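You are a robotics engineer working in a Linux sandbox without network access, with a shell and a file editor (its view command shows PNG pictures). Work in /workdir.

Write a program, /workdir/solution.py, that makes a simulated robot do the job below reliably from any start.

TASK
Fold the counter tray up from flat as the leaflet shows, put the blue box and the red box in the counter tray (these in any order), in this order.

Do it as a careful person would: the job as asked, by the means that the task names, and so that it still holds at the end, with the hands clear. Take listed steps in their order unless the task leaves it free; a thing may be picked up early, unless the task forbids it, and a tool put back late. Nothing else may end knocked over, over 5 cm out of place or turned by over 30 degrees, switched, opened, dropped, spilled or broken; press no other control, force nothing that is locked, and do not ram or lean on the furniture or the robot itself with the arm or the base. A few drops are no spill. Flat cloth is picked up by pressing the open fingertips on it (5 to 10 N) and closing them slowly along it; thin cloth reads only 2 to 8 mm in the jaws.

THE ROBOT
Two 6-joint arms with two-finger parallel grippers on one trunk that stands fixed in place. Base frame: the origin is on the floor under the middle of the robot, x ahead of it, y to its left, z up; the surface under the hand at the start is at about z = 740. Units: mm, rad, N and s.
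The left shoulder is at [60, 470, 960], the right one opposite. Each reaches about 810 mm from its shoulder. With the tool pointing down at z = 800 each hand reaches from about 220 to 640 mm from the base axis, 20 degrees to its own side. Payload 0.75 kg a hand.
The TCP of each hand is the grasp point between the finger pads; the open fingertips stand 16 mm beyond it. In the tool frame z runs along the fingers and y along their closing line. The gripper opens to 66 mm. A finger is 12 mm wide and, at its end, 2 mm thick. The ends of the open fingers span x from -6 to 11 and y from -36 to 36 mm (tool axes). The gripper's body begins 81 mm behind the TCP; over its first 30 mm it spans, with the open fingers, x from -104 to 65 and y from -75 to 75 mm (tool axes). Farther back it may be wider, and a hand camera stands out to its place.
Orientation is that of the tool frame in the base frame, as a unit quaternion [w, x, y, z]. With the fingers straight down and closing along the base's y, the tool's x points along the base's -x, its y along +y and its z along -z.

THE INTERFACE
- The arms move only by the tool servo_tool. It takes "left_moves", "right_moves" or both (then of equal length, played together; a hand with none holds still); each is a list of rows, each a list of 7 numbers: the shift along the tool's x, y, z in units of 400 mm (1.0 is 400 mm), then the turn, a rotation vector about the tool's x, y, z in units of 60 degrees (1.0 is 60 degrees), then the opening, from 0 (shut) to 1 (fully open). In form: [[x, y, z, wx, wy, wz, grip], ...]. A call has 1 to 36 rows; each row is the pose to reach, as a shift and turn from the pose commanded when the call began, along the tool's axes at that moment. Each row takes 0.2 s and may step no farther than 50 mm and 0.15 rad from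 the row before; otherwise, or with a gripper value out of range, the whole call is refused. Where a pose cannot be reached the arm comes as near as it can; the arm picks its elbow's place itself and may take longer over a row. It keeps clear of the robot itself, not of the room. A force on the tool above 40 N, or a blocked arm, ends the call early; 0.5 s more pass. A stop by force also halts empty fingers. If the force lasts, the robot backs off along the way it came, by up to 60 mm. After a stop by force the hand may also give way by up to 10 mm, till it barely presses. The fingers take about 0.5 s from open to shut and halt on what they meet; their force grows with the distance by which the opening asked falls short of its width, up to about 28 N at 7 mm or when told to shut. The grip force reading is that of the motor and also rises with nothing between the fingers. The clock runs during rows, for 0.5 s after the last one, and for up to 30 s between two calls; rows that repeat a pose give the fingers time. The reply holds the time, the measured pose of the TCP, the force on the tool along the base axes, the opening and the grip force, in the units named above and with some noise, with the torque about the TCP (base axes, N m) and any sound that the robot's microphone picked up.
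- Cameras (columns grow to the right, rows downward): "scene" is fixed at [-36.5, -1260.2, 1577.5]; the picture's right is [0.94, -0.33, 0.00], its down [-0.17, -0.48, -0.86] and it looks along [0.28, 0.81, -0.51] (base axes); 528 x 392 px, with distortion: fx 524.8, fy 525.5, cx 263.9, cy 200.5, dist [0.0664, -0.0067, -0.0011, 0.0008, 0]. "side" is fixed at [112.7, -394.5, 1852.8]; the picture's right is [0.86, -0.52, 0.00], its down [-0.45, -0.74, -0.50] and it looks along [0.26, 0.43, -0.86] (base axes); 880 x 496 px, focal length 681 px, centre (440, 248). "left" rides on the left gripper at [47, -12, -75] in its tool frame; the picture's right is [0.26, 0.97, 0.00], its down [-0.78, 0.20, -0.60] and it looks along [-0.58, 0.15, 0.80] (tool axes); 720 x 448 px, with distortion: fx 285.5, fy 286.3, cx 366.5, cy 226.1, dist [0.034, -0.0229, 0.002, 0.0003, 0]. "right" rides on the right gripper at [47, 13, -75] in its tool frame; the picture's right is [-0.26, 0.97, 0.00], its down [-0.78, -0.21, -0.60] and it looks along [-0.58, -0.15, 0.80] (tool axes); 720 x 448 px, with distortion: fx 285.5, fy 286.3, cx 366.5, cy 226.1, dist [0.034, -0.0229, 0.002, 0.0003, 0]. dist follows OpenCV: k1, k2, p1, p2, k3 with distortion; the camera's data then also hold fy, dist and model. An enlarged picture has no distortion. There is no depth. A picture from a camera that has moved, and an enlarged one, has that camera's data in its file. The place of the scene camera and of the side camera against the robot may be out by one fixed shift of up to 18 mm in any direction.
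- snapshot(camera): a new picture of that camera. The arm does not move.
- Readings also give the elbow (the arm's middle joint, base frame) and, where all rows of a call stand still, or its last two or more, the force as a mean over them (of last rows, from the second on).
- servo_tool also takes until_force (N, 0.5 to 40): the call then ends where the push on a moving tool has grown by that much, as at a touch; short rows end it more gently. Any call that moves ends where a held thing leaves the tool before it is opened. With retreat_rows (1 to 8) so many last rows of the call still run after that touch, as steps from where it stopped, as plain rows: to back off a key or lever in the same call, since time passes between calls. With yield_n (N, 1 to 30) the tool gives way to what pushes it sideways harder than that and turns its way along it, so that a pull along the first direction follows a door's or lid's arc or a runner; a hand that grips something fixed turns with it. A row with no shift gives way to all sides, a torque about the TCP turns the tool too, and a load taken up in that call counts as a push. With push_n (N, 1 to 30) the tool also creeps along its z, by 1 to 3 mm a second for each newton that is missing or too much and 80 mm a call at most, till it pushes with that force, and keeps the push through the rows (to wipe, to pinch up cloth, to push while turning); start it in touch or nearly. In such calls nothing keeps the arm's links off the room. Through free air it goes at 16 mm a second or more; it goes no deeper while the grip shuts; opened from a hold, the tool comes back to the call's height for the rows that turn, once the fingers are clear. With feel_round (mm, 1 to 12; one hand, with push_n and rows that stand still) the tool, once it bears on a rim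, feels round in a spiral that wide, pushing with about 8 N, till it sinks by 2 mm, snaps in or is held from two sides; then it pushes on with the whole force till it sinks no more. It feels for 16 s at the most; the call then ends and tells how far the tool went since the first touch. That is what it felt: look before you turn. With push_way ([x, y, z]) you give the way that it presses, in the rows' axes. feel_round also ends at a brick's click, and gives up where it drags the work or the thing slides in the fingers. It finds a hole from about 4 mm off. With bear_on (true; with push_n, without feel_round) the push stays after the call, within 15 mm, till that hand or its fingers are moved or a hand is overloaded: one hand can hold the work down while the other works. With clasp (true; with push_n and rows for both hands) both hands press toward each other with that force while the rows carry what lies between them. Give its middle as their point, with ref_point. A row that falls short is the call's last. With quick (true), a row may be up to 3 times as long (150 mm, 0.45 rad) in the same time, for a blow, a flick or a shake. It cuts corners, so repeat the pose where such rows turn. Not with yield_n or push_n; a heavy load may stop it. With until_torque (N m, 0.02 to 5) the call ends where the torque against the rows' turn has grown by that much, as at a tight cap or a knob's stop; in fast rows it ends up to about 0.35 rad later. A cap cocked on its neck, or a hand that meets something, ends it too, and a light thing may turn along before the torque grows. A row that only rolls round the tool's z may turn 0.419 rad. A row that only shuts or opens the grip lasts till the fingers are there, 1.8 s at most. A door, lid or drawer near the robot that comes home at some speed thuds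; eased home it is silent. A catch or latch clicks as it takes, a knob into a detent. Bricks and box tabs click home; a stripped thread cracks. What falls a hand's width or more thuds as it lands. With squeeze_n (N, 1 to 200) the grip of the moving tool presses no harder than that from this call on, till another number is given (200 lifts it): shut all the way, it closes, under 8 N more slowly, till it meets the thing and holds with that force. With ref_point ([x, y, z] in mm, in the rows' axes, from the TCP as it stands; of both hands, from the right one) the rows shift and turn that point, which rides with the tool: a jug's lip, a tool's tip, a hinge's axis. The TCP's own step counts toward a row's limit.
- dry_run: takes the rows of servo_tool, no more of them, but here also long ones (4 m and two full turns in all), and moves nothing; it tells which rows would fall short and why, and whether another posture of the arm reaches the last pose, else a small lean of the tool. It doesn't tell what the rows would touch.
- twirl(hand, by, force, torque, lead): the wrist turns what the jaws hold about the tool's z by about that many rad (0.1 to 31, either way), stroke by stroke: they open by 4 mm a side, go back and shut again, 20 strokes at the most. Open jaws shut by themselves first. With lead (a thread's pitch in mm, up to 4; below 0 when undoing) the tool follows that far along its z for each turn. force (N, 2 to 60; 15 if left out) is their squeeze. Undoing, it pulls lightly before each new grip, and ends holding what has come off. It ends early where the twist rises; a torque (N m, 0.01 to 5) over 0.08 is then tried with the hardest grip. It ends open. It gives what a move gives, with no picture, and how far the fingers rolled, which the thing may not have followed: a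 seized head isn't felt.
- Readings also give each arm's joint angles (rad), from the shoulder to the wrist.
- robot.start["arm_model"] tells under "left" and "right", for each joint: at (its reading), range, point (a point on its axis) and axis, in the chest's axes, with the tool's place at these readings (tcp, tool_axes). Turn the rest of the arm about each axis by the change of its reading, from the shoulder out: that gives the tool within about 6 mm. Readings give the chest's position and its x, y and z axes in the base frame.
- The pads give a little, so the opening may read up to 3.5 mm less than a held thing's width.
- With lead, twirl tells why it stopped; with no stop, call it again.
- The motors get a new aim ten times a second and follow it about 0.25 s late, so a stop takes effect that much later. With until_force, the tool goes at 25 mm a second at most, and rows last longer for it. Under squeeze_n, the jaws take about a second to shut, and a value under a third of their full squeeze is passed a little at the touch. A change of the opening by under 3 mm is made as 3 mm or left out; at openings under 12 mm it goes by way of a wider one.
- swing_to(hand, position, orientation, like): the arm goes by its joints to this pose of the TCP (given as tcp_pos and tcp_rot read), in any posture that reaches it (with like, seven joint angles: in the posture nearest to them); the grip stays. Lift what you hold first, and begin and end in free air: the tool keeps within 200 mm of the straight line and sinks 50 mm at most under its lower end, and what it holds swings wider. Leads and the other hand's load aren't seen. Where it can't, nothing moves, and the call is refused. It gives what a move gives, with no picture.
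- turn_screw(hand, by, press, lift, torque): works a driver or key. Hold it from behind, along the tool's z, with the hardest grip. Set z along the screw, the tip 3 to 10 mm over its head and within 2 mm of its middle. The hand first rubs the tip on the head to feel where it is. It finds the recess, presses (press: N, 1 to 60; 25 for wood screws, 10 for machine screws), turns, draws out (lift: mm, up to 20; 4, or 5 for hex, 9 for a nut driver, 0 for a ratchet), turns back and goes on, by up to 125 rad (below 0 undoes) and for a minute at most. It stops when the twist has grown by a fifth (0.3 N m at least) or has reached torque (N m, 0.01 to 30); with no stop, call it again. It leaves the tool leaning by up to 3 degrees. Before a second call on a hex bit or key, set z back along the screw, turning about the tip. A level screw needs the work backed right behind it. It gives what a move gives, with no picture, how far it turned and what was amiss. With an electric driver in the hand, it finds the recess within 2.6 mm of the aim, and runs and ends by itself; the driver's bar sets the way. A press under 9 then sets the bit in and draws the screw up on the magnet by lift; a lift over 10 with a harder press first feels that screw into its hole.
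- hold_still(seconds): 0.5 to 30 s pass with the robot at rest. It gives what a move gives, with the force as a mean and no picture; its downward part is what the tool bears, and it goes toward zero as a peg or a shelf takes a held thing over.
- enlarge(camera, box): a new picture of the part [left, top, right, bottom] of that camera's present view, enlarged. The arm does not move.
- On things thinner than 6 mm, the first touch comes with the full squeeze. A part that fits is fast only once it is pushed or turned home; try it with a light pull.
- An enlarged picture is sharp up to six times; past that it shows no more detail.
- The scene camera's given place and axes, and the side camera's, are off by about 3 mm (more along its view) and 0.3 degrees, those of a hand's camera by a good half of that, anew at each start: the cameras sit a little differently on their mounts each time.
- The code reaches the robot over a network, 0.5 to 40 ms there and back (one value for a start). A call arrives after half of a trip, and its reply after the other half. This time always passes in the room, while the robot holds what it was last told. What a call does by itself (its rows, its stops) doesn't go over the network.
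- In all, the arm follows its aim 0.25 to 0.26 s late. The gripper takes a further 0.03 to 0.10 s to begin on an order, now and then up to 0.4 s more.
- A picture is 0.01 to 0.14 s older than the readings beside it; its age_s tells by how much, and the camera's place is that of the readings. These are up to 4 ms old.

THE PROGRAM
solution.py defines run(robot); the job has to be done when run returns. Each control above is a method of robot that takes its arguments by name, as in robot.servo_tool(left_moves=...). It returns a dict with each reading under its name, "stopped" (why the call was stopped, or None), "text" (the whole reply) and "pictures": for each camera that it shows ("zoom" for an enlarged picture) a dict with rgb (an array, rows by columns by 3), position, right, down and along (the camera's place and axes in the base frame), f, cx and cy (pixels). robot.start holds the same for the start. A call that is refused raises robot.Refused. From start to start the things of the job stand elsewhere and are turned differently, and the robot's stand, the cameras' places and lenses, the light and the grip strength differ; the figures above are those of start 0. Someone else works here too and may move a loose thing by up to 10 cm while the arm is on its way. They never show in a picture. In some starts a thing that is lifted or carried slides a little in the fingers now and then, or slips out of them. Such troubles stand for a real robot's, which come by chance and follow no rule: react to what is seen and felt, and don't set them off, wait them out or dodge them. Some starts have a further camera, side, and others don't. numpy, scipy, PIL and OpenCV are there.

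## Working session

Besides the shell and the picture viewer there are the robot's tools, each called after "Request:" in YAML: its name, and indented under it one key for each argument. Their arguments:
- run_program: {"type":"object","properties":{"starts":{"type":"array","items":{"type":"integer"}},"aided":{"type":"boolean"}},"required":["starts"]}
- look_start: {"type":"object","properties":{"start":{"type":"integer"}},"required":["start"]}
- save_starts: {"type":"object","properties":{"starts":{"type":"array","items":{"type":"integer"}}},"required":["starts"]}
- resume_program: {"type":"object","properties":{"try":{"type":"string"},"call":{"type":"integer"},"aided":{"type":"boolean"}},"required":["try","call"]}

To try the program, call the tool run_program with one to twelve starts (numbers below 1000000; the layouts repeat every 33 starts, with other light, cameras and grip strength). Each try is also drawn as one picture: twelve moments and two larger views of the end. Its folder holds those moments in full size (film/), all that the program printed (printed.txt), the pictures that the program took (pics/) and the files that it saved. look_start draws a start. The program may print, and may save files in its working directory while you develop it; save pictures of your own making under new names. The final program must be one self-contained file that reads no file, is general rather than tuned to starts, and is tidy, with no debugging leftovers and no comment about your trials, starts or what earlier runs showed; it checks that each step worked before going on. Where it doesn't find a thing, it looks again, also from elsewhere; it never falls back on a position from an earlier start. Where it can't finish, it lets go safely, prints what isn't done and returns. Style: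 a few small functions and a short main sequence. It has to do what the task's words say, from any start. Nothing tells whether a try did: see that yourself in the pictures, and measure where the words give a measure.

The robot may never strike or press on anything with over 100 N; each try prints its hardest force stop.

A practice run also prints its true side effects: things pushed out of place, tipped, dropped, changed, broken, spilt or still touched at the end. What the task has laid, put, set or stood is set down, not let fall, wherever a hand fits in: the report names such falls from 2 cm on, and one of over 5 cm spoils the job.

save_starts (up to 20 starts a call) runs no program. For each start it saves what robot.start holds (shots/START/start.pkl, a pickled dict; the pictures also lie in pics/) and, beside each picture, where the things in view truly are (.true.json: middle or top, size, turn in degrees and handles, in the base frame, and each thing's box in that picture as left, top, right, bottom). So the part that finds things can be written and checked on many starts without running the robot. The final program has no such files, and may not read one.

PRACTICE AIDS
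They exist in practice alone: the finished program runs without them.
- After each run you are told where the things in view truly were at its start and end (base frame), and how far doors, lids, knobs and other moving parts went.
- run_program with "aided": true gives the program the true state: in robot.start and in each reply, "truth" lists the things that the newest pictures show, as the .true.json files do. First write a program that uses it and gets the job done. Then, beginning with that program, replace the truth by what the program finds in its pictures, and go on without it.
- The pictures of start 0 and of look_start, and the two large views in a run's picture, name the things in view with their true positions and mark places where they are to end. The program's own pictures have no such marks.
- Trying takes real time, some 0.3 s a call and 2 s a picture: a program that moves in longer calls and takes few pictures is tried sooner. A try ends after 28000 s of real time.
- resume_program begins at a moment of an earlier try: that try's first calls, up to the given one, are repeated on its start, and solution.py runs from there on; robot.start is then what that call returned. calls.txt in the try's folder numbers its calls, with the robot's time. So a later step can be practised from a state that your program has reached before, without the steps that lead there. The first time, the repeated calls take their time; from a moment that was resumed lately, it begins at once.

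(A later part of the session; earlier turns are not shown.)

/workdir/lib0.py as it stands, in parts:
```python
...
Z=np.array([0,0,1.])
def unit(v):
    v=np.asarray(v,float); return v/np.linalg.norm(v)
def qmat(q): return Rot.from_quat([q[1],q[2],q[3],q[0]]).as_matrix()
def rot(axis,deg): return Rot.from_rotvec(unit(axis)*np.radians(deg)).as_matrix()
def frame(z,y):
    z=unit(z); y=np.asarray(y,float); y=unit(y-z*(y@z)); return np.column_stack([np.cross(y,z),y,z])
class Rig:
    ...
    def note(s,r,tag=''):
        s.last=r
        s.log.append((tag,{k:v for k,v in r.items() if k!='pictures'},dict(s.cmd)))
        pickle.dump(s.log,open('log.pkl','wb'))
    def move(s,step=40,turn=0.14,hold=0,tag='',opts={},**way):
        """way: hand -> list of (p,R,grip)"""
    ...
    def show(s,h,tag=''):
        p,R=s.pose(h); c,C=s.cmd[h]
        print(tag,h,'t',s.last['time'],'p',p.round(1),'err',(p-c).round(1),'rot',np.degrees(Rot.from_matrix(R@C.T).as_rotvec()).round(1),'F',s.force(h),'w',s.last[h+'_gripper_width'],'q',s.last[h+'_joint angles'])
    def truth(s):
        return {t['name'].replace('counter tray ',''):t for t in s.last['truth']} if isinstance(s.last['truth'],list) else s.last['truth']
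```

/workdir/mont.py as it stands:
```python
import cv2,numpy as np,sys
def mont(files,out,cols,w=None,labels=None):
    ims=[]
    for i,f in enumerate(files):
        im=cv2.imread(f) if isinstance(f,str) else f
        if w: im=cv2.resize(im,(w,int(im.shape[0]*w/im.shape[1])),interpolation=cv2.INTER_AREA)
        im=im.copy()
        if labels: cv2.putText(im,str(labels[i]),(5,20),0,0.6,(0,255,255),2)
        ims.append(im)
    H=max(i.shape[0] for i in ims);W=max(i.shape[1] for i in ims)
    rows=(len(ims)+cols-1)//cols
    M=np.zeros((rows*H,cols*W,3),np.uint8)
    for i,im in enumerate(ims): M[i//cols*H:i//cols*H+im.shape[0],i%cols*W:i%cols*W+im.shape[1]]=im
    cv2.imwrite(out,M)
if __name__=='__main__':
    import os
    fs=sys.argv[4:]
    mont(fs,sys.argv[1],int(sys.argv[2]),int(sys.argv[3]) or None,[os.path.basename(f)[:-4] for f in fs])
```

```bash
cd /workdir; d=$(ls -d runs/* | tail -1); ls $d $d/pics | head -30; cat $d/printed.txt | grep -v '^truly'
```

```text
runs/004_start31:
calls.txt
film
film.png
log.pkl
pics
printed.txt
solution.py

runs/004_start31/pics:
000_left.json
000_left.png
000_right.json
000_right.png
000_scene.json
000_scene.png
000_side.json
000_side.png
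[{'name': 'counter tray', 'centre': [393.0, 17.0, 741.0], 'size': [181.0, 128.0, 3.0], 'yaw': 85.0, 'tilt': 0, 'foot_top_z': [740.0, 743.0]}, {'name': 'blue box', 'centre': [496.0, 421.0, 761.0], 'size': [90.0, 52.0, 42.0], 'yaw': 148.0, 'tilt': 0, 'foot_top_z': [740.0, 782.0]}, {'name': 'counter tr
time: 2.6
left_tcp_pos: [380.7, 227.8, 907.4]
left_tcp_rot: [0.004, 0.001, 1.0, -0.005]
left_ft_force: [1.3, -1.3, 3.4]
left_torque: [0.13, 0.22, 0.04]
left_gripper_width: 0.0
left_grip_force: 24.8
left_joint angles: [0.646, 0.241, 0.0, 1.778, 0.002, 1.112, 0.642]
left_elbow: [163.0, 391.8, 1236.9]
right_tcp_pos: [347.5, -304.3, 998.4]
right_tcp_rot: [0.002, 0.002, 1.0, -0.008]
right_ft_force: [-6.7, -4.4, -3.9]
right_torque: [0.16, -0.19, 0.01]
right_gripper_width: 66.0
right_grip_force: 0.1
right_joint angles: [0.532, -0.065, 0.0, 1.854, -0.016, 1.358, 0.538]
right_elbow: [95.1, -450.0, 1262.9]
left joints allow a turn about the tool's z of: [3.665, -2.269]
right joints allow a turn about the tool's z of: [2.443, -3.491]
chest position: [0.1, -0.1, 960.1]
chest axes: [[1.0, 0.0, 0.0], [0.0, 1.0, 0.0], [0.0, 0.0, 1.0]] ['stopped', 'text', 'time', 'left_tcp_pos', 'left_tcp_rot', 'left_ft_force', 'left_torque', 'left_gripper_width', 'left_grip_force', 'left_joint angles', 'left_elbow', 'right_tcp_pos', 'right_tcp_rot', 'right_ft_force', 'right_torque', 'right_gripper_width', 'right_grip_force', 'right_joint angles', 'right_elbow', "left joints allow a turn about the tool's z of", "right joints allow a turn about the tool's z of", 'chest position', 'chest axes', 'truth', 'pictures'] [] 1.522695541381836
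 left t 2.6 p [380.7 227.8 907.4] err [ 0.7 -2.2  7.4] rot [-0.6 -0.5 -0.1] F [ 1.3 -1.3  3.4] w 0.0 q [0.646, 0.241, 0.0, 1.778, 0.002, 1.112, 0.642]
 right t 2.6 p [ 347.5 -304.3  998.4] err [-2.5 -4.3 -1.6] rot [-0.9 -0.2 -0.2] F [-6.7 -4.4 -3.9] w 66.0 q [0.532, -0.065, 0.0, 1.854, -0.016, 1.358, 0.538]
[2, 0, 0] left t 3.3 p [380.6 228.4 904.6] err [-1.4 -1.6  4.6] rot [-0.2 -0.2 -0.1] F [-2.9  1.5  1.8] w 0.0 q [0.644, 0.248, 0.0, 1.778, 0.002, 1.11, 0.641]
[2, 0, 0] left t 4.0 p [381.4 229.4 902.7] err [-2.6 -0.6  2.7] rot [-0.1 -0.  -0.2] F [-7.1  4.8  0.3] w 0.0 q [0.642, 0.253, 0.0, 1.778, 0.002, 1.11, 0.637]
[2, 0, 0] left t 4.8 p [384.  229.5 903. ] err [-2.  -0.5  3. ] rot [-0.2 -0.1 -0.2] F [-7.7  5.3 -0.7] w 0.0 q [0.637, 0.257, 0.0, 1.77, 0.002, 1.11, 0.634]
[-2, 0, 0] left t 5.5 p [384.1 229.5 903. ] err [ 0.1 -0.5  3. ] rot [-0.2 -0.1 -0.2] F [-1.6  2.8  0.2] w 0.0 q [0.637, 0.257, 0.0, 1.77, 0.002, 1.11, 0.634]
[-2, 0, 0] left t 6.2 p [384.  229.5 902.9] err [ 2.  -0.5  2.9] rot [-0.2 -0.1 -0.2] F [ 1.8 -0.3  1.6] w 0.0 q [0.637, 0.257, 0.0, 1.77, 0.002, 1.11, 0.634]
[-2, 0, 0] left t 6.9 p [382.2 229.2 901.5] err [ 2.2 -0.8  1.5] rot [ 0.   0.1 -0.1] F [ 4.6 -2.2  2.5] w 0.0 q [0.641, 0.257, 0.0, 1.777, 0.002, 1.11, 0.637]
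[-2, 0, 0] left t 7.7 p [379.7 230.2 899.2] err [ 1.7  0.2 -0.8] rot [ 0.2  0.3 -0.1] F [ 5.5 -3.   1.6] w 0.0 q [0.642, 0.257, 0.0, 1.784, 0.002, 1.108, 0.639]
[-2, 0, 0] left t 8.4 p [377.5 229.9 897.7] err [ 1.5 -0.1 -2.3] rot [ 0.3  0.5 -0.1] F [ 5.5 -4.8  1.3] w 0.0 q [0.646, 0.257, 0.0, 1.791, 0.002, 1.107, 0.642]
[0, 0, 2] left t 9.1 p [377.2 229.6 897.6] err [ 1.2 -0.4 -4.4] rot [ 0.3  0.5 -0.1] F [ 2.8 -1.7 -1.2] w 0.0 q [0.648, 0.257, 0.0, 1.791, 0.002, 1.105, 0.644]
[0, 0, 2] left t 9.8 p [376.8 229.7 897.8] err [ 0.8 -0.3 -6.2] rot [ 0.5  0.7 -0.1] F [ 3.2 -1.5 -2.8] w 0.0 q [0.648, 0.257, 0.0, 1.791, 0.002, 1.108, 0.644]
[0, 0, 2] left t 10.6 p [375.9 230.4 897.8] err [-0.1  0.4 -8.2] rot [ 0.6  0.9 -0.1] F [ 4.  -1.4 -3. ] w 0.0 q [0.648, 0.257, 0.0, 1.791, 0.002, 1.114, 0.644]
[0, 0, 2] left t 11.3 p [374.9 231.1 898. ] err [ -1.1   1.1 -10. ] rot [ 0.8  1.1 -0.1] F [ 1.4 -1.4 -5.2] w 0.0 q [0.648, 0.257, 0.0, 1.791, 0.002, 1.121, 0.644]
[0, 0, 2] left t 12.0 p [374.3 231.3 899.1] err [ -1.7   1.3 -10.9] rot [ 1.   1.4 -0.1] F [-1.1 -0.2 -5. ] w 0.0 q [0.648, 0.255, 0.0, 1.789, 0.002, 1.127, 0.644]
[0, 0, -2] left t 12.7 p [374.4 231.3 899.5] err [-1.6  1.3 -8.5] rot [ 0.9  1.3 -0.1] F [ 3.2 -3.2 -2.9] w 0.0 q [0.648, 0.255, 0.0, 1.789, 0.002, 1.129, 0.644]
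[0, 0, -2] left t 13.5 p [375.1 231.  899.5] err [-0.9  1.  -6.5] rot [ 0.8  1.1 -0.1] F [ 4.3 -2.9 -1.3] w 0.0 q [0.648, 0.255, 0.0, 1.789, 0.002, 1.124, 0.644]
[0, 0, -2] left t 14.2 p [375.9 230.4 899.7] err [-0.1  0.4 -4.3] rot [ 0.6  0.8 -0.1] F [ 5.6 -3.8 -0.3] w 0.0 q [0.648, 0.253, 0.0, 1.789, 0.002, 1.119, 0.644]
[0, 0, -2] left t 14.9 p [376.8 229.7 899.7] err [ 0.8 -0.3 -2.3] rot [ 0.5  0.6 -0.1] F [ 5.3 -3.5 -0.1] w 0.0 q [0.649, 0.253, 0.0, 1.789, 0.002, 1.112, 0.646]
[0, 0, -2] left t 15.6 p [376.9 229.5 898.7] err [ 0.9 -0.5 -1.3] rot [ 0.3  0.5 -0.1] F [ 5.6 -4.   1.1] w 0.0 q [0.649, 0.253, 0.0, 1.792, 0.002, 1.107, 0.646]
9.754750490188599
 left t 17.0 p [382.1 286.  796.9] err [ 2.1 -4.   6.9] rot [-0.3 -0.6 -0.3] F [ 1.2 -2.5  3.2] w 0.0 q [0.518, 0.375, 0.0, 2.021, 0.002, 0.733, 0.511]
 left t 17.7 p [382.5 287.  792.2] err [ 2.5 -3.   6.2] rot [-0.5 -0.6 -0.3] F [1.5 0.  3.5] w 0.0 q [0.517, 0.387, 0.0, 2.023, 0.002, 0.721, 0.51]
 left t 18.4 p [382.7 286.8 788.2] err [ 2.7 -3.2  6.2] rot [-0.3 -0.5 -0.3] F [ 0.6 -1.6  2.8] w 0.0 q [0.515, 0.398, 0.0, 2.025, 0.002, 0.71, 0.51]
 left t 19.1 p [383.  286.7 783.9] err [ 3.  -3.3  5.9] rot [-0.3 -0.5 -0.3] F [ 1.8 -1.8  3.6] w 0.0 q [0.515, 0.408, 0.0, 2.025, 0.002, 0.698, 0.51]
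 left t 19.9 p [383.2 286.8 780.2] err [ 3.2 -3.2  6.2] rot [-0.3 -0.6 -0.3] F [ 1.6 -0.3  4.2] w 0.0 q [0.515, 0.419, 0.0, 2.025, 0.002, 0.688, 0.51]
 left t 20.6 p [383.  286.9 776.1] err [ 3.  -3.1  6.1] rot [-0.3 -0.5 -0.2] F [ 1.4 -0.2  3.8] w 0.0 q [0.515, 0.431, 0.0, 2.025, 0.002, 0.677, 0.51]
 left t 21.3 p [383.  286.9 772.1] err [ 3.  -3.1  6.1] rot [-0.3 -0.5 -0.2] F [ 1.9 -1.8  3. ] w 0.0 q [0.515, 0.44, 0.0, 2.025, 0.002, 0.665, 0.51]
 left t 22.0 p [383.3 286.8 768. ] err [ 3.3 -3.2  6. ] rot [-0.3 -0.6 -0.2] F [ 1.9 -1.   4.6] w 0.0 q [0.515, 0.45, 0.0, 2.026, 0.002, 0.654, 0.51]
 left t 22.8 p [383.1 287.1 763.9] err [ 3.1 -2.9  5.9] rot [-0.3 -0.5 -0.2] F [ 1.3 -0.8  3.4] w 0.0 q [0.515, 0.463, 0.0, 2.026, 0.002, 0.644, 0.51]
 left t 23.5 p [383.2 287.  760.1] err [ 3.2 -3.   6.1] rot [-0.3 -0.5 -0.2] F [ 1.1 -1.2  3.9] w 0.0 q [0.515, 0.473, 0.0, 2.026, 0.002, 0.632, 0.51]
 left t 24.2 p [383.  287.  755.8] err [ 3.  -3.   5.8] rot [-0.3 -0.5 -0.2] F [ 0.2 -0.2  3.8] w 0.0 q [0.515, 0.485, 0.0, 2.026, 0.002, 0.62, 0.51]
 left t 24.9 p [383.1 287.1 755.7] err [ 3.1 -2.9  9.7] rot [-0.3 -0.6 -0.2] F [-3.1  2.4 17.1] w 0.0 q [0.515, 0.485, 0.0, 2.028, 0.002, 0.618, 0.508]
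 left t 25.7 p [383.3 287.1 755.7] err [ 3.3 -2.9 13.7] rot [-0.3 -0.6 -0.2] F [-7.5  5.8 26.1] w 0.0 q [0.515, 0.485, 0.0, 2.028, 0.002, 0.618, 0.508]
 left t 26.6 p [377.  290.2 781.3] err [-3.   0.2 -8.7] rot [ 0.5  1.1 -0.2] F [ 1.9 -1.1 -5.6] w 0.0 q [0.515, 0.414, 0.0, 2.028, 0.003, 0.721, 0.506]
STOP  stopped in row 12 (left hand): the force on the tool changed by as much as was asked; the commanded pose now lies on the row's line, as far along as the tool got
 left t 29.6 p [382.7 287.5 755.2] err [ 2.7 -2.5 25.2] rot [-0.2 -0.5 -0.2] F [ 2.  -1.6  5.1] w 0.0 q [0.515, 0.485, 0.0, 2.028, 0.0, 0.621, 0.511]
time: 29.6
left_tcp_pos: [382.7, 287.5, 755.2]
left_tcp_rot: [0.004, 0.002, 1.0, -0.002]
left_ft_force: [2.0, -1.6, 5.1]
left_torque: [-0.06, 0.03, 0.02]
left_gripper_width: 0.0
left_grip_force: 24.4
left_joint angles: [0.515, 0.485, 0.0, 2.028, 0.0, 0.621, 0.511]
left_elbow: [227.0, 375.1, 1198.0]
right_tcp_pos: [348.7, -301.6, 998.8]
right_tcp_rot: [0.003, 0.0, 1.0, -0.009]
right_ft_force: [-2.9, -1.2, -1.7]
right_torque: [0.11, -0.16, 0.02]
right_gripper_width: 66.0
right_grip_force: 0.0
right_joint angles: [0.538, -0.058, 0.0, 1.845, -0.017, 1.36, 0.541]
right_elbow: [96.0, -448.0, 1263.0]
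left joints allow a turn about the tool's z of: [3.491, -2.443]
chest position: [0.0, -0.2, 960.1]
chest axes: [[1.0, 0.0, 0.0001], [0.0, 1.0, 0.0001], [-0.0001, -0.0001, 1.0]]
stopped in row 12 (left hand): the force on the tool changed by as much as was asked; the commanded pose now lies on the row's line, as far along as the tool got
 left t 30.3 p [382.6 287.4 755.3] err [ 2.6 -2.6 25.3] rot [-0.3 -0.3 -0.2] F [ 2.5 -0.5  0.1] w 0.0 q [0.513, 0.485, 0.0, 2.028, 0.007, 0.621, 0.503]
 left t 31.0 p [376.7 289.8 786.8] err [-3.3 -0.2 16.8] rot [ 0.2  1.  -0.2] F [ 0.3 -1.2 -4.4] w 0.0 q [0.513, 0.4, 0.0, 2.028, 0.009, 0.733, 0.501]
left hand would fall short: row 1 (row 1: joint 2 at its end (1 is at the shoulder); short by 145.0 mm and 0.0 rad; no clear posture reaches the last pose from here)
19.881230115890503
```

```bash
cd /workdir; python3 -c "import mujoco;print(mujoco.__version__)"; cat > e2.py <<'E'
def proj(c,p):
    d=np.asarray(p)-c['position']; z=d@c['along']
    return np.array([c['cx']+c['f']*(d@c['right'])/z,c['cy']+c['f']*(d@c['down'])/z])
def run(robot):
    G=Rig(robot)
    c=robot.start['pictures']['scene']
    p=np.array([370,350,960.])
    v=unit(p+[0,0,50]-c['position'])
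    z=unit(-Z-v*(-Z@v))
    for y,g in [(np.cross(z,v),1),(np.cross(z,v),0),(v,0),(-np.cross(z,v),1)]:
        R=frame(z,y)
        G.move(left=[(p,R,g)],hold=4); G.show('left')
        u=proj(c,p-60*z)
        robot.enlarge(camera='scene',box=[int(u[0]-68),int(u[1]-50),int(u[0]+68),int(u[1]+50)])
        robot.snapshot(camera='left')
E
cat lib0.py e2.py > solution.py
```

```text
3.10.0
```

Request:
run_program:
  starts: [5]

```text
start 5: the program ran to its end; ended at 13 s after 12 calls; force stops 0; side effects: none; picture: runs/005_start5/film.png
truly, at the start (base frame, mm): counter tray middle [362.0, 149.0, 741.0], turned -90.0 degrees; blue box middle [452.0, 384.0, 761.0], turned -43.0 degrees; counter tray inside top [366.0, 149.0, 743.0], turned -90.0 degrees; red box middle [370.0, -232.0, 761.0], turned 8.0 degrees; counter tray right front ear middle [271.0, 32.0, 741.0], turned to 0.0 degrees (shut 90.0, open 0.0); counter tray right wall top middle [363.0, -4.0, 741.0], turned to 0.0 degrees (shut 90.0, open 0.0); counter tray right outer wall middle [362.0, 29.0, 741.0], turned to 0.0 degrees (shut 90.0, open 0.0); counter tray right inner wall middle [363.0, -35.0, 741.0], turned to 0.0 degrees (shut 90.0, open 0.0); counter tray left inner wall middle [361.0, 333.0, 741.0], turned to 0.0 degrees (shut 90.0, open 0.0); counter tray left wall top middle [361.0, 301.0, 741.0], turned to 0.0 degrees (shut 90.0, open 0.0); counter tray left outer wall middle [361.0, 269.0, 741.0], turned to 0.0 degrees (shut 90.0, open 0.0); counter tray left front ear middle [270.0, 264.0, 741.0], turned to 0.0 degrees (shut 90.0, open 0.0); counter tray front wall middle [269.0, 148.0, 741.0], turned to 0.0 degrees (shut 90.0, open 0.0); counter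 tray left back ear middle [453.0, 265.0, 741.0], turned to 0.0 degrees (shut 90.0, open 0.0); counter tray right back ear middle [454.0, 33.0, 741.0], turned to 0.0 degrees (shut 90.0, open 0.0); counter tray back wall middle [455.0, 149.0, 741.0], turned to 0.0 degrees (shut 90.0, open 0.0)
truly, at the end (base frame, mm): counter tray middle [362.0, 149.0, 741.0], turned -90.0 degrees; blue box middle [452.0, 384.0, 761.0], turned -43.0 degrees; counter tray inside top [366.0, 149.0, 743.0], turned -90.0 degrees; red box middle [370.0, -232.0, 761.0], turned 8.0 degrees; counter tray right front ear middle [271.0, 32.0, 741.0], turned to 0.0 degrees (shut 90.0, open 0.0); counter tray right wall top middle [363.0, -4.0, 741.0], turned to 0.0 degrees (shut 90.0, open 0.0); counter tray right outer wall middle [362.0, 29.0, 741.0], turned to 0.0 degrees (shut 90.0, open 0.0); counter tray right inner wall middle [363.0, -35.0, 741.0], turned to 0.0 degrees (shut 90.0, open 0.0); counter tray left inner wall middle [361.0, 333.0, 741.0], turned to 0.0 degrees (shut 90.0, open 0.0); counter tray left wall top middle [361.0, 301.0, 741.0], turned to 0.0 degrees (shut 90.0, open 0.0); counter tray left outer wall middle [361.0, 269.0, 741.0], turned to 0.0 degrees (shut 90.0, open 0.0); counter tray left back ear middle [453.0, 265.0, 741.0], turned to 0.0 degrees (shut 90.0, open 0.0); counter tray front wall middle [269.0, 148.0, 741.0], turned to 0.0 degrees (shut 90.0, open 0.0); counter tray left front ear middle [270.0, 264.0, 741.0], turned to 0.0 degrees (shut 90.0, open 0.0); counter tray right back ear middle [454.0, 33.0, 741.0], turned to 0.0 degrees (shut 90.0, open 0.0); counter tray back wall middle [455.0, 149.0, 741.0], turned to 0.0 degrees (shut 90.0,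 open 0.0)
truly, parts that move: counter tray right front ear turns from 90 (shut) to 0 (open) degrees: 0 at the start, 0 to 0 on the way, 0 at the end; counter tray right wall top turns from 90 (shut) to 0 (open) degrees: 0 at the start, 0 to 0 on the way, 0 at the end; counter tray right outer wall turns from 90 (shut) to 0 (open) degrees: 0 at the start, 0 to 0 on the way, 0 at the end; counter tray right inner wall turns from 90 (shut) to 0 (open) degrees: 0 at the start, 0 to 0 on the way, 0 at the end; counter tray left inner wall turns from 90 (shut) to 0 (open) degrees: 0 at the start, 0 to 0 on the way, 0 at the end; counter tray left wall top turns from 90 (shut) to 0 (open) degrees: 0 at the start, 0 to 0 on the way, 0 at the end; counter tray left outer wall turns from 90 (shut) to 0 (open) degrees: 0 at the start, 0 to 0 on the way, 0 at the end; counter tray left front ear turns from 90 (shut) to 0 (open) degrees: 0 at the start, 0 to 0 on the way, 0 at the end
 left t 3.2 p [372.3 349.5 964. ] err [ 2.3 -0.5  4. ] rot [-0.3 -1.   0.3] F [ 2.6 -1.1  1.8] w 65.9 q [0.091, -0.223, 0.0, 2.262, 0.651, 0.855, -1.37]
 left t 5.1 p [371.5 349.8 963.6] err [ 1.5 -0.2  3.6] rot [-0.3 -0.9  0.1] F [ 1.3 -0.4  2.1] w 0.0 q [0.091, -0.223, 0.0, 2.264, 0.651, 0.859, -1.374]
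 left t 8.9 p [370.3 349.6 962.8] err [ 0.3 -0.4  2.8] rot [-0.1 -0.6 -0.3] F [-1.3 -0.3  0.1] w 0.0 q [0.091, -0.223, 0.0, 2.265, 0.649, 0.864, 0.194]
 left t 12.7 p [370.1 349.6 962.6] err [ 0.1 -0.4  2.6] rot [-0.2 -0.8 -0.5] F [ 0.  -1.2  0.4] w 65.9 q [0.089, -0.222, 0.0, 2.265, 0.653, 0.864, 1.758]
```

```bash
cd /workdir; d=$(ls -d runs/* | tail -1); python3 mont.py v/a.png 2 1000 $d/pics/*zoom.png; cat $d/pics/001*json; python3 - <<'E'
import cv2,numpy as np
im=cv2.imread('/workdir/v/a.png'); cv2.imwrite('/workdir/v/a.png',(255*(im/255.)**0.6).astype(np.uint8))
E
```

```text
cat: 'runs/005_start5/pics/001*json': No such file or directory
```

View /workdir/v/a.png

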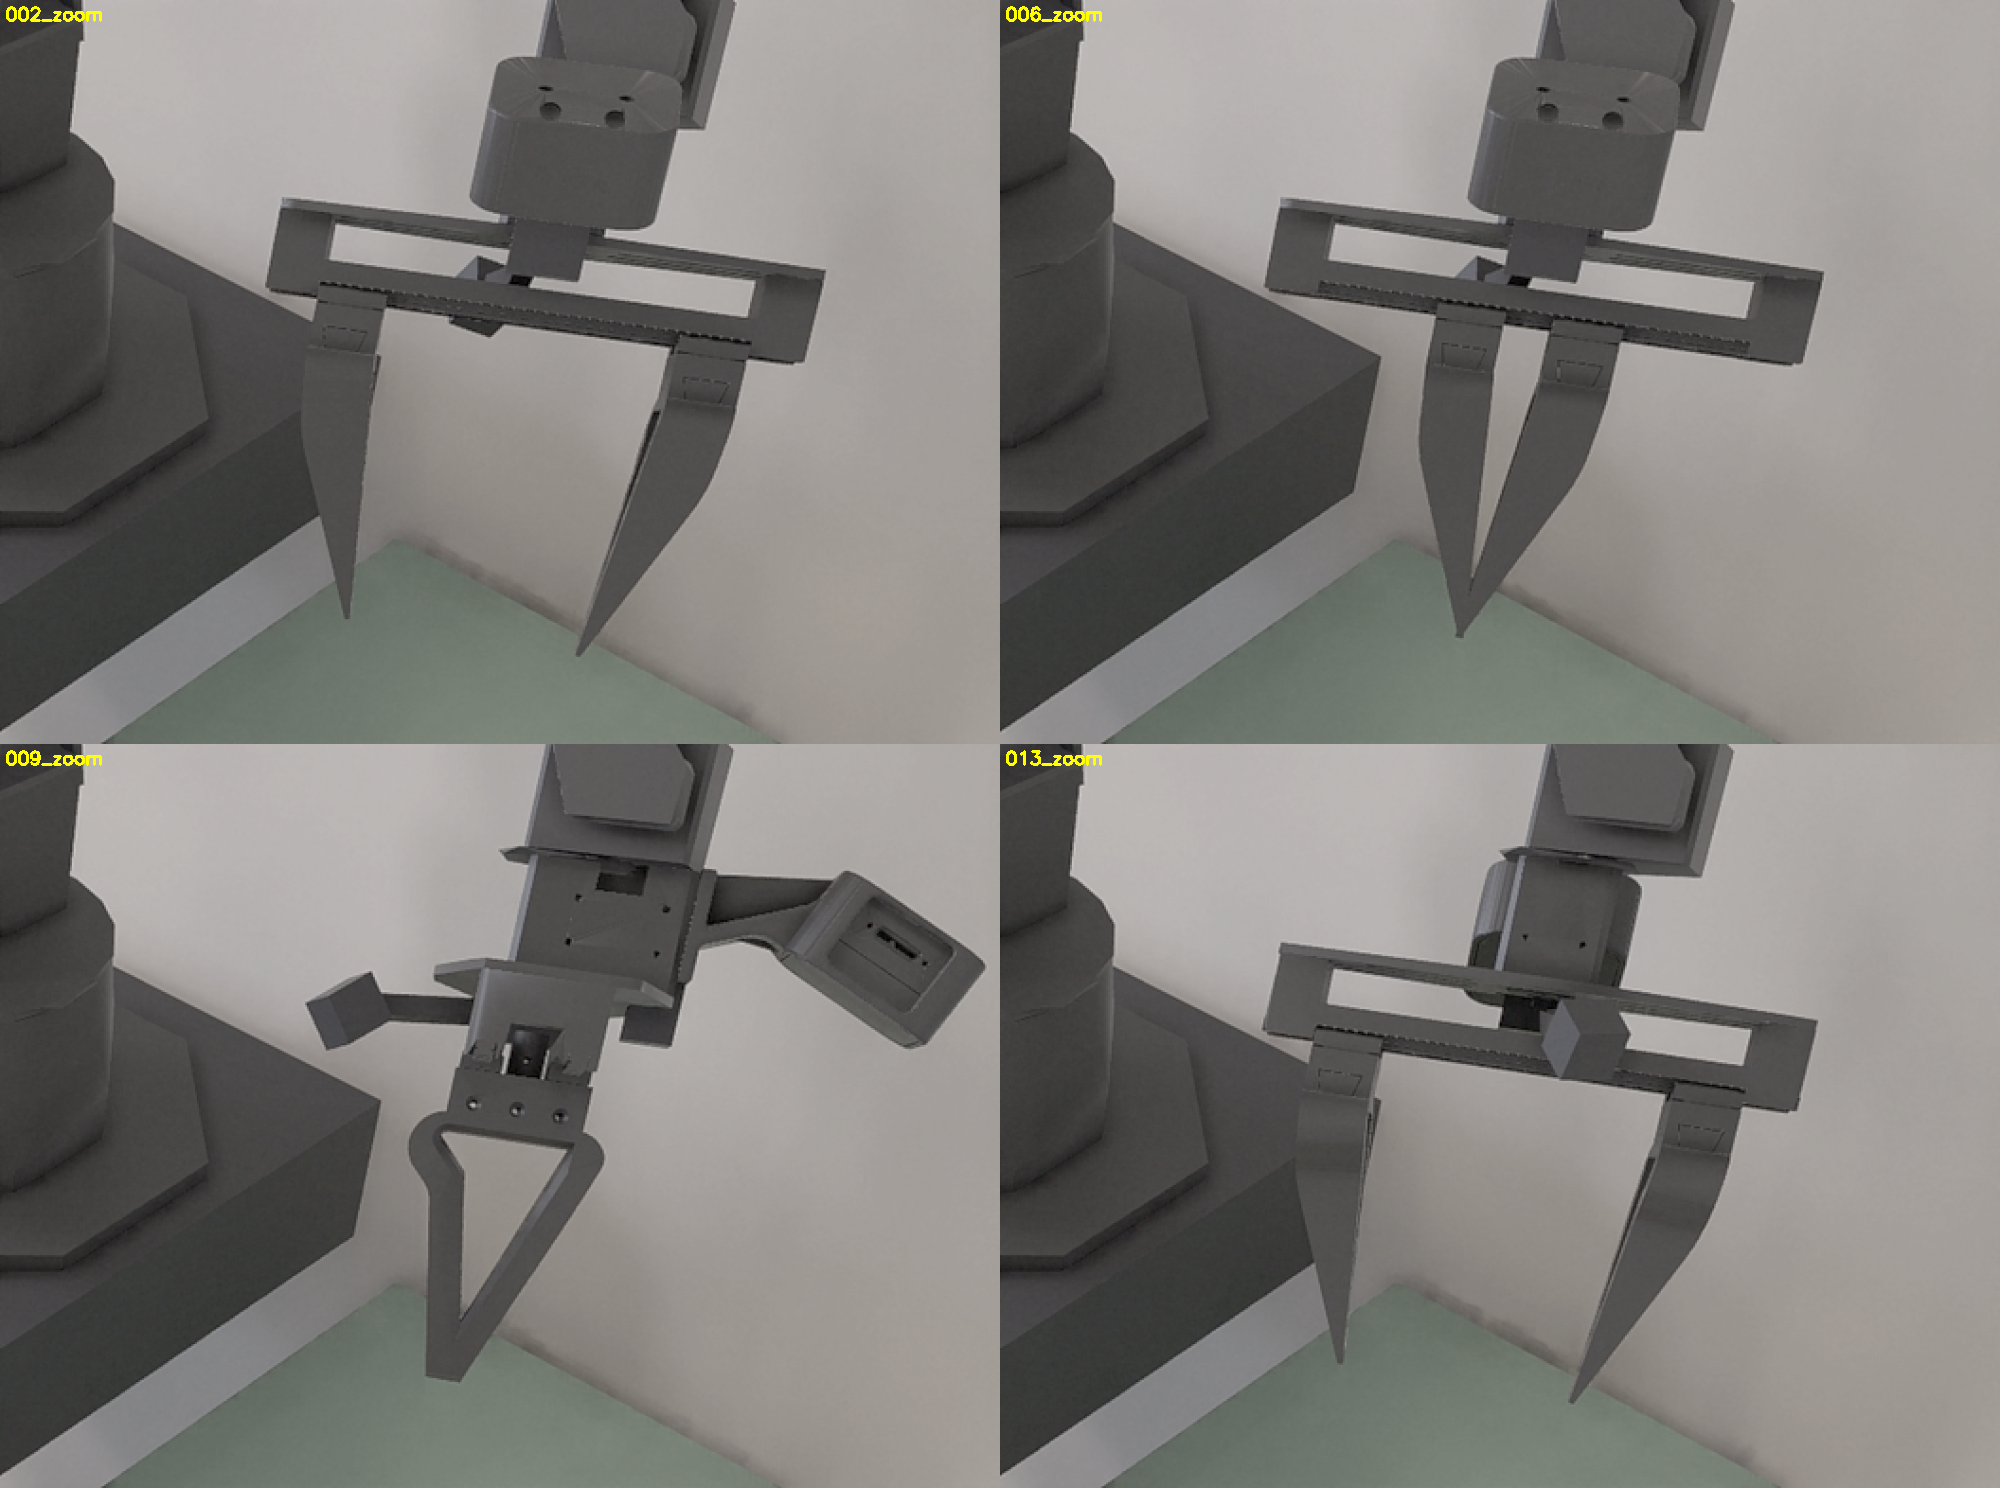

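```bash
cd /workdir
cat > kin.py <<'E'
import numpy as np
from scipy.spatial.transform import Rotation as Rot
def Rx(a): c,s=np.cos(a),np.sin(a); return np.array([[1,0,0],[0,c,-s],[0,s,c]])
def Ry(a): c,s=np.cos(a),np.sin(a); return np.array([[c,0,s],[0,1,0],[-s,0,c]])
def Rz(a): c,s=np.cos(a),np.sin(a); return np.array([[c,-s,0],[s,c,0],[0,0,1]])
L1,L2,L3=305.85,300.,199.7
def fk(h,q,full=False):
    s=-1 if h=='left' else 1
    p0=np.array([60,-470.*s,960]); R=Rz(s*q[0])@Ry(q[1]); p1=p0+R[:,2]*L1
    R=R@Ry(q[2]); p2=p1+R[:,2]*L2
    R=R@Rz(s*q[3])@Ry(q[4])@Rz(s*q[5])
    if full: return p0,p1,p2,p2+R[:,2]*L3,R
    return p2+R[:,2]*L3,R
def ik(h,p,R,near=None):
    s=-1 if h=='left' else 1
    w=p-R[:,2]*L3-np.array([60,-470.*s,960]); a=np.arctan2(w[1],w[0]); r=np.hypot(w[0],w[1]); d=np.linalg.norm(w)
    c=(d*d-L1*L1-L2*L2)/(2*L1*L2)
    if abs(c)>1: return None
    e=np.arccos(c); sh=np.arctan2(r,w[2])-np.arctan2(L2*np.sin(e),L1+L2*c)
    M=(Rz(a)@Ry(sh+e)).T@R
    out=[]
    for f in (1,-1):
        q=np.array([s*a,sh,e,s*np.arctan2(f*M[1,2],f*M[0,2]),f*np.arccos(np.clip(M[2,2],-1,1)),s*np.arctan2(f*M[2,1],-f*M[2,0])])
        out.append(q)
    if near is None: return out[0]
    return min(out,key=lambda q:np.abs(q-near).sum())
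def jq(r,h): return np.array(r[h+'_joint angles'])[[0,1,3,4,5,6]]
E
cat > an1.py <<'E'
from kin import *
import pickle,sys
from lib0 import qmat
np.set_printoptions(suppress=True,linewidth=200,precision=1)
for s in range(0,33,6):
    d=pickle.load(open(f'shots/{s}/start.pkl','rb'))
    for h in('left','right'):
        m=d['arm_model'][h]; q=np.array(m['at'])[[0,1,3,4,5,6]]
        p,R=fk(h,q); print(s,h,p-np.array(m['tcp'])-[0,0,960],1000*Rot.from_matrix(R@np.array(m['tool_axes'])).as_rotvec(), p-d[h+'_tcp_pos'])
log=pickle.load(open('runs/004_start31/log.pkl','rb'))+pickle.load(open('runs/005_start5/log.pkl','rb'))
for tag,r,cmd in log:
    h='left';q=jq(r,h); qm=ik(h,np.array(r[h+'_tcp_pos']),qmat(r[h+'_tcp_rot']),q)
    print(1000*(ik(h,*cmd[h],q)-q),1000*(qm-q),r[h+'_ft_force'])
E
python3 an1.py
```

```text
0 left [-35.   43.9  20.7] [-0.   0.8 -0.7] [-34.9  44.1  20.8]
0 right [-45.1  38.2   9.5] [0.  0.7 0.8] [-45.   38.3   9.5]
6 left [-44.7  37.8  12.8] [-0.1  0.9 -0.8] [-44.9  37.9  12.9]
6 right [-34.3 -43.6  22.4] [0.  0.8 0.7] [-34.3 -43.6  22.3]
12 left [-52.8  22.1  17.9] [ 0.1  0.9 -0.9] [-53.   22.1  17.9]
12 right [-30.7 -41.5  30.5] [-0.1  0.8  0.8] [-30.7 -41.3  30.3]
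18 left [-53.9  24.9   8.3] [-0.   0.8 -0.8] [-53.8  25.    8.2]
18 right [-27.7 -39.2  35.7] [0.  0.8 0.8] [-27.7 -39.5  35.6]
24 left [-53.2  24.2  13.5] [-0.   0.8 -0.9] [-53.3  24.3  13.5]
24 right [-26.2 -38.   38.1] [-0.   0.9  0.8] [-26.2 -38.   38. ]
30 left [-45.2  37.8  11.1] [-0.1  0.8 -0.6] [-45.1  37.9  11. ]
30 right [-31.8 -42.2  28.2] [-0.1  0.8  0.8] [-31.8 -42.   28.1]
[  -2.5  207.3 -185.3   -2.   -11.4    1.5] [  -0.8  194.8 -194.2    1.6   -2.4   -0.3] [1.3, -1.3, 3.4]
[  -3.5  205.  -192.2   -2.    -7.1   -0.5] [   1.4  194.5 -193.8   -1.1   -0.7    2. ] [-2.9, 1.5, 1.8]
[  -4.5  204.6 -199.3   -2.    -4.8    0.5] [  -0.2  195.  -194.8   -0.2   -0.7    0. ] [-7.1, 4.8, 0.3]
[  -2.4  205.3 -198.4   -2.    -2.4    0.6] [   0.5  194.8 -193.7    0.3   -0.5   -1.5] [-7.7, 5.3, -0.7]
[   0.5  200.6 -191.3   -2.    -4.8    3.5] [   0.4  195.1 -194.1    0.3   -0.4   -1.6] [-1.6, 2.8, 0.2]
[   3.5  196.  -184.2   -2.    -7.1    6.5] [   0.5  195.  -193.6    0.3   -0.8   -1.5] [1.8, -0.3, 1.6]
[   2.5  191.3 -184.3   -2.    -9.4    6.5] [   0.2  196.6 -197.7   -0.7    0.4    1.6] [4.6, -2.2, 2.5]
[   4.5  186.6 -184.3   -2.    -9.7    7.5] [   1.4  195.6 -194.7   -1.6   -1.1    2.2] [5.5, -3.0, 1.6]
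[   3.5  182.  -184.4   -2.   -11.     7.5] [   1.5  194.9 -195.    -2.    -3.3    3.4] [5.5, -4.8, 1.3]
[   1.5  179.  -187.5   -2.    -3.     5.5] [   0.5  194.9 -194.6   -2.    -1.7    2.5] [2.8, -1.7, -1.2]
[   1.5  176.1 -190.6   -2.     0.1    5.5] [   0.5  196.1 -197.1   -1.     1.     2.1] [3.2, -1.5, -2.8]
[   1.5  173.2 -193.7   -2.     0.1    5.5] [   0.1  195.3 -195.9   -0.1   -1.     1.2] [4.0, -1.4, -3.0]
[   1.5  170.3 -196.9   -2.    -0.8    5.5] [   0.6  194.8 -195.7   -1.    -2.     2.1] [1.4, -1.4, -5.2]
[   1.5  169.5 -198.2   -2.    -0.7    5.5] [   1.5  196.7 -197.6   -1.8    1.5    3.4] [-1.1, -0.2, -5.0]
[   1.5  172.3 -194.9   -2.    -8.8    5.5] [   1.1  194.7 -196.2   -1.4   -2.7    2.9] [3.2, -3.2, -2.9]
[   1.5  175.2 -191.7   -2.    -9.9    5.5] [   0.5  195.2 -197.    -1.    -0.2    2. ] [4.3, -2.9, -1.3]
[   1.5  180.1 -188.6   -2.   -10.9    5.5] [   0.7  195.5 -195.4   -1.5   -2.3    2.4] [5.6, -3.8, -0.3]
[   0.5  183.  -185.5   -2.   -10.     3.5] [   0.1  196.3 -196.6   -2.4    0.7    1.3] [5.3, -3.5, -0.1]
[   0.5  186.  -185.4   -2.   -11.     3.5] [   0.2  196.7 -196.5   -1.9   -0.6    1.1] [5.6, -4.0, 1.1]
[  -5.6  210.4 -186.3   -2.   -11.4    1.4] [   0.9  196.4 -195.    -1.6   -0.4    1.5] [1.2, -2.5, 3.2]
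[  -4.6  208.6 -187.1   -2.   -10.9    2.4] [  -2.   195.4 -193.8    1.2   -3.6   -3.3] [1.5, 0.0, 3.5]
[  -2.6  207.9 -188.    -2.   -11.3    2.4] [   0.6  196.3 -197.8    0.     0.2   -1.9] [0.6, -1.6, 2.8]
[  -2.6  208.3 -187.1   -2.   -10.6    2.4] [   0.5  198.  -197.9    0.     0.6   -2.1] [1.8, -1.8, 3.6]
[  -2.6  207.9 -186.4   -2.   -11.9    2.4] [   0.5  196.  -196.    -1.5   -2.1   -0.9] [1.6, -0.3, 4.2]
[  -2.6  206.5 -185.9   -2.   -12.     2.4] [   0.   195.  -195.7    0.1   -0.6   -0.6] [1.4, -0.2, 3.8]
[  -2.6  208.2 -185.5   -2.   -11.1    2.4] [   0.   196.5 -195.1    0.1    0.3   -0.6] [1.9, -1.8, 3.0]
[  -2.6  209.  -186.4   -2.   -11.1    2.4] [   0.4  197.3 -195.5   -1.5   -1.9    1. ] [1.9, -1.0, 4.6]
[  -2.6  206.9 -186.4   -2.   -12.     2.4] [  -0.6  195.3 -195.3    0.2   -1.3   -1.3] [1.3, -0.8, 3.4]
[  -2.6  207.9 -186.6   -2.   -10.7    2.4] [  -0.5  195.8 -195.8    0.2    0.7   -1.3] [1.1, -1.2, 3.9]
[  -2.6  207.  -187.    -2.    -9.4    2.4] [  -0.2  195.2 -195.2    0.2    0.7   -1. ] [0.2, -0.2, 3.8]
[  -2.6  218.1 -189.5   -2.   -18.     4.4] [  -0.1  194.8 -195.9   -1.4    0.     2.5] [-3.1, 2.4, 17.1]
[  -2.6  229.4 -190.2   -2.   -28.5    4.4] [  -0.3  195.2 -196.7   -1.4    0.4    2.2] [-7.5, 5.8, 26.1]
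[  -2.6  171.4 -193.3   -3.     0.6    6.4] [  -0.6  197.2 -197.3    1.3    0.     1.1] [1.9, -1.1, -5.6]
[  -2.6  263.5 -193.5   -0.   -62.4    1.4] [  -0.1  196.2 -196.    -0.8   -1.6    0.5] [2.0, -1.6, 5.1]
[  -0.6  263.5 -193.5   -7.   -62.4    9.4] [   0.8  196.2 -196.4   -3.1   -0.3    3.6] [2.5, -0.5, 0.1]
[  -0.6  237.5 -188.9   -9.   -68.    11.4] [   1.4  195.3 -195.4   -1.    -1.6    3.4] [0.3, -1.2, -4.4]
[   0.5  203.8 -192.8   -6.3    7.9    4.3] [   0.5  195.9 -194.9    1.2    0.2    1. ] [2.6, -1.1, 1.8]
[   0.5  203.8 -194.8   -6.3    3.9    8.3] [  -1.6  195.8 -195.5    2.6   -0.3   -0. ] [1.3, -0.4, 2.1]
[   0.5  203.8 -195.8   -4.3   -1.1   11.1] [   0.2  197.2 -197.3   -1.4    0.3    4.5] [-1.3, -0.3, 0.1]
[   2.5  202.8 -195.8   -8.3   -1.1   17.8] [   0.4  195.6 -194.6    0.4   -0.9    1. ] [0.0, -1.2, 0.4]
```

```bash
cd /workdir; sed -i "s/def jq(r,h): return np.array(r\[h+'_joint angles'\])\[\[0,1,3,4,5,6\]\]/def jq(r,h): return np.array(r[h+'_joint angles'])[[0,1,3,4,5,6]]+[0,0.19595,-0.19595,0,-0.0008,0]/" kin.py
cat > e3.py <<'E'
def run(robot):
    G=Rig(robot)
    rng=np.random.default_rng(1)
    T=G.truth()['counter tray']; c=np.array(T['centre'])
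    D=frame([0,0,-1],[0,1,0])
    G.move(left=[(np.array([350,330,1000.]),D,1)],right=[(np.array([350,-330,1000.]),D,1)])
    for i in range(14):
        tg={}
        for h,s in(('left',1),('right',-1)):
            while True:
                p=np.array([rng.uniform(310,480),s*rng.uniform(110,260),rng.uniform(830,930)])
                az=np.radians(-s*rng.uniform(60,110)); el=np.radians(rng.uniform(30,75))
                z=np.array([np.cos(az)*np.cos(el),np.sin(az)*np.cos(el),-np.sin(el)])
                R=frame(z,np.cross(Z,z))@rot(Z,-s*rng.uniform(60,150))
                q=ik(h,p,R,jq(G.last,h))
                if q is not None and q[2]>0.5 and q[4]>0.35: break
            tg[h]=(p,R,1)
        G.move(**{h:[tg[h]] for h in tg},tag='far')
        for sg in (1,-1):
            w={}
            for h in tg:
                q=ik(h,*tg[h][:2],jq(G.last,h))
                w[h]=[(*fk(h,q+sg*np.array([.02,.05,-.04,.04,.04,.06])),1)]
            G.move(**w,tag=str(sg))
            if sg==-1 or i<3:
              for h in tg: G.note(robot.snapshot(camera=h),'snap'+h)
E
cat kin.py lib0.py e3.py > solution.py
```

```text
(no output)
```

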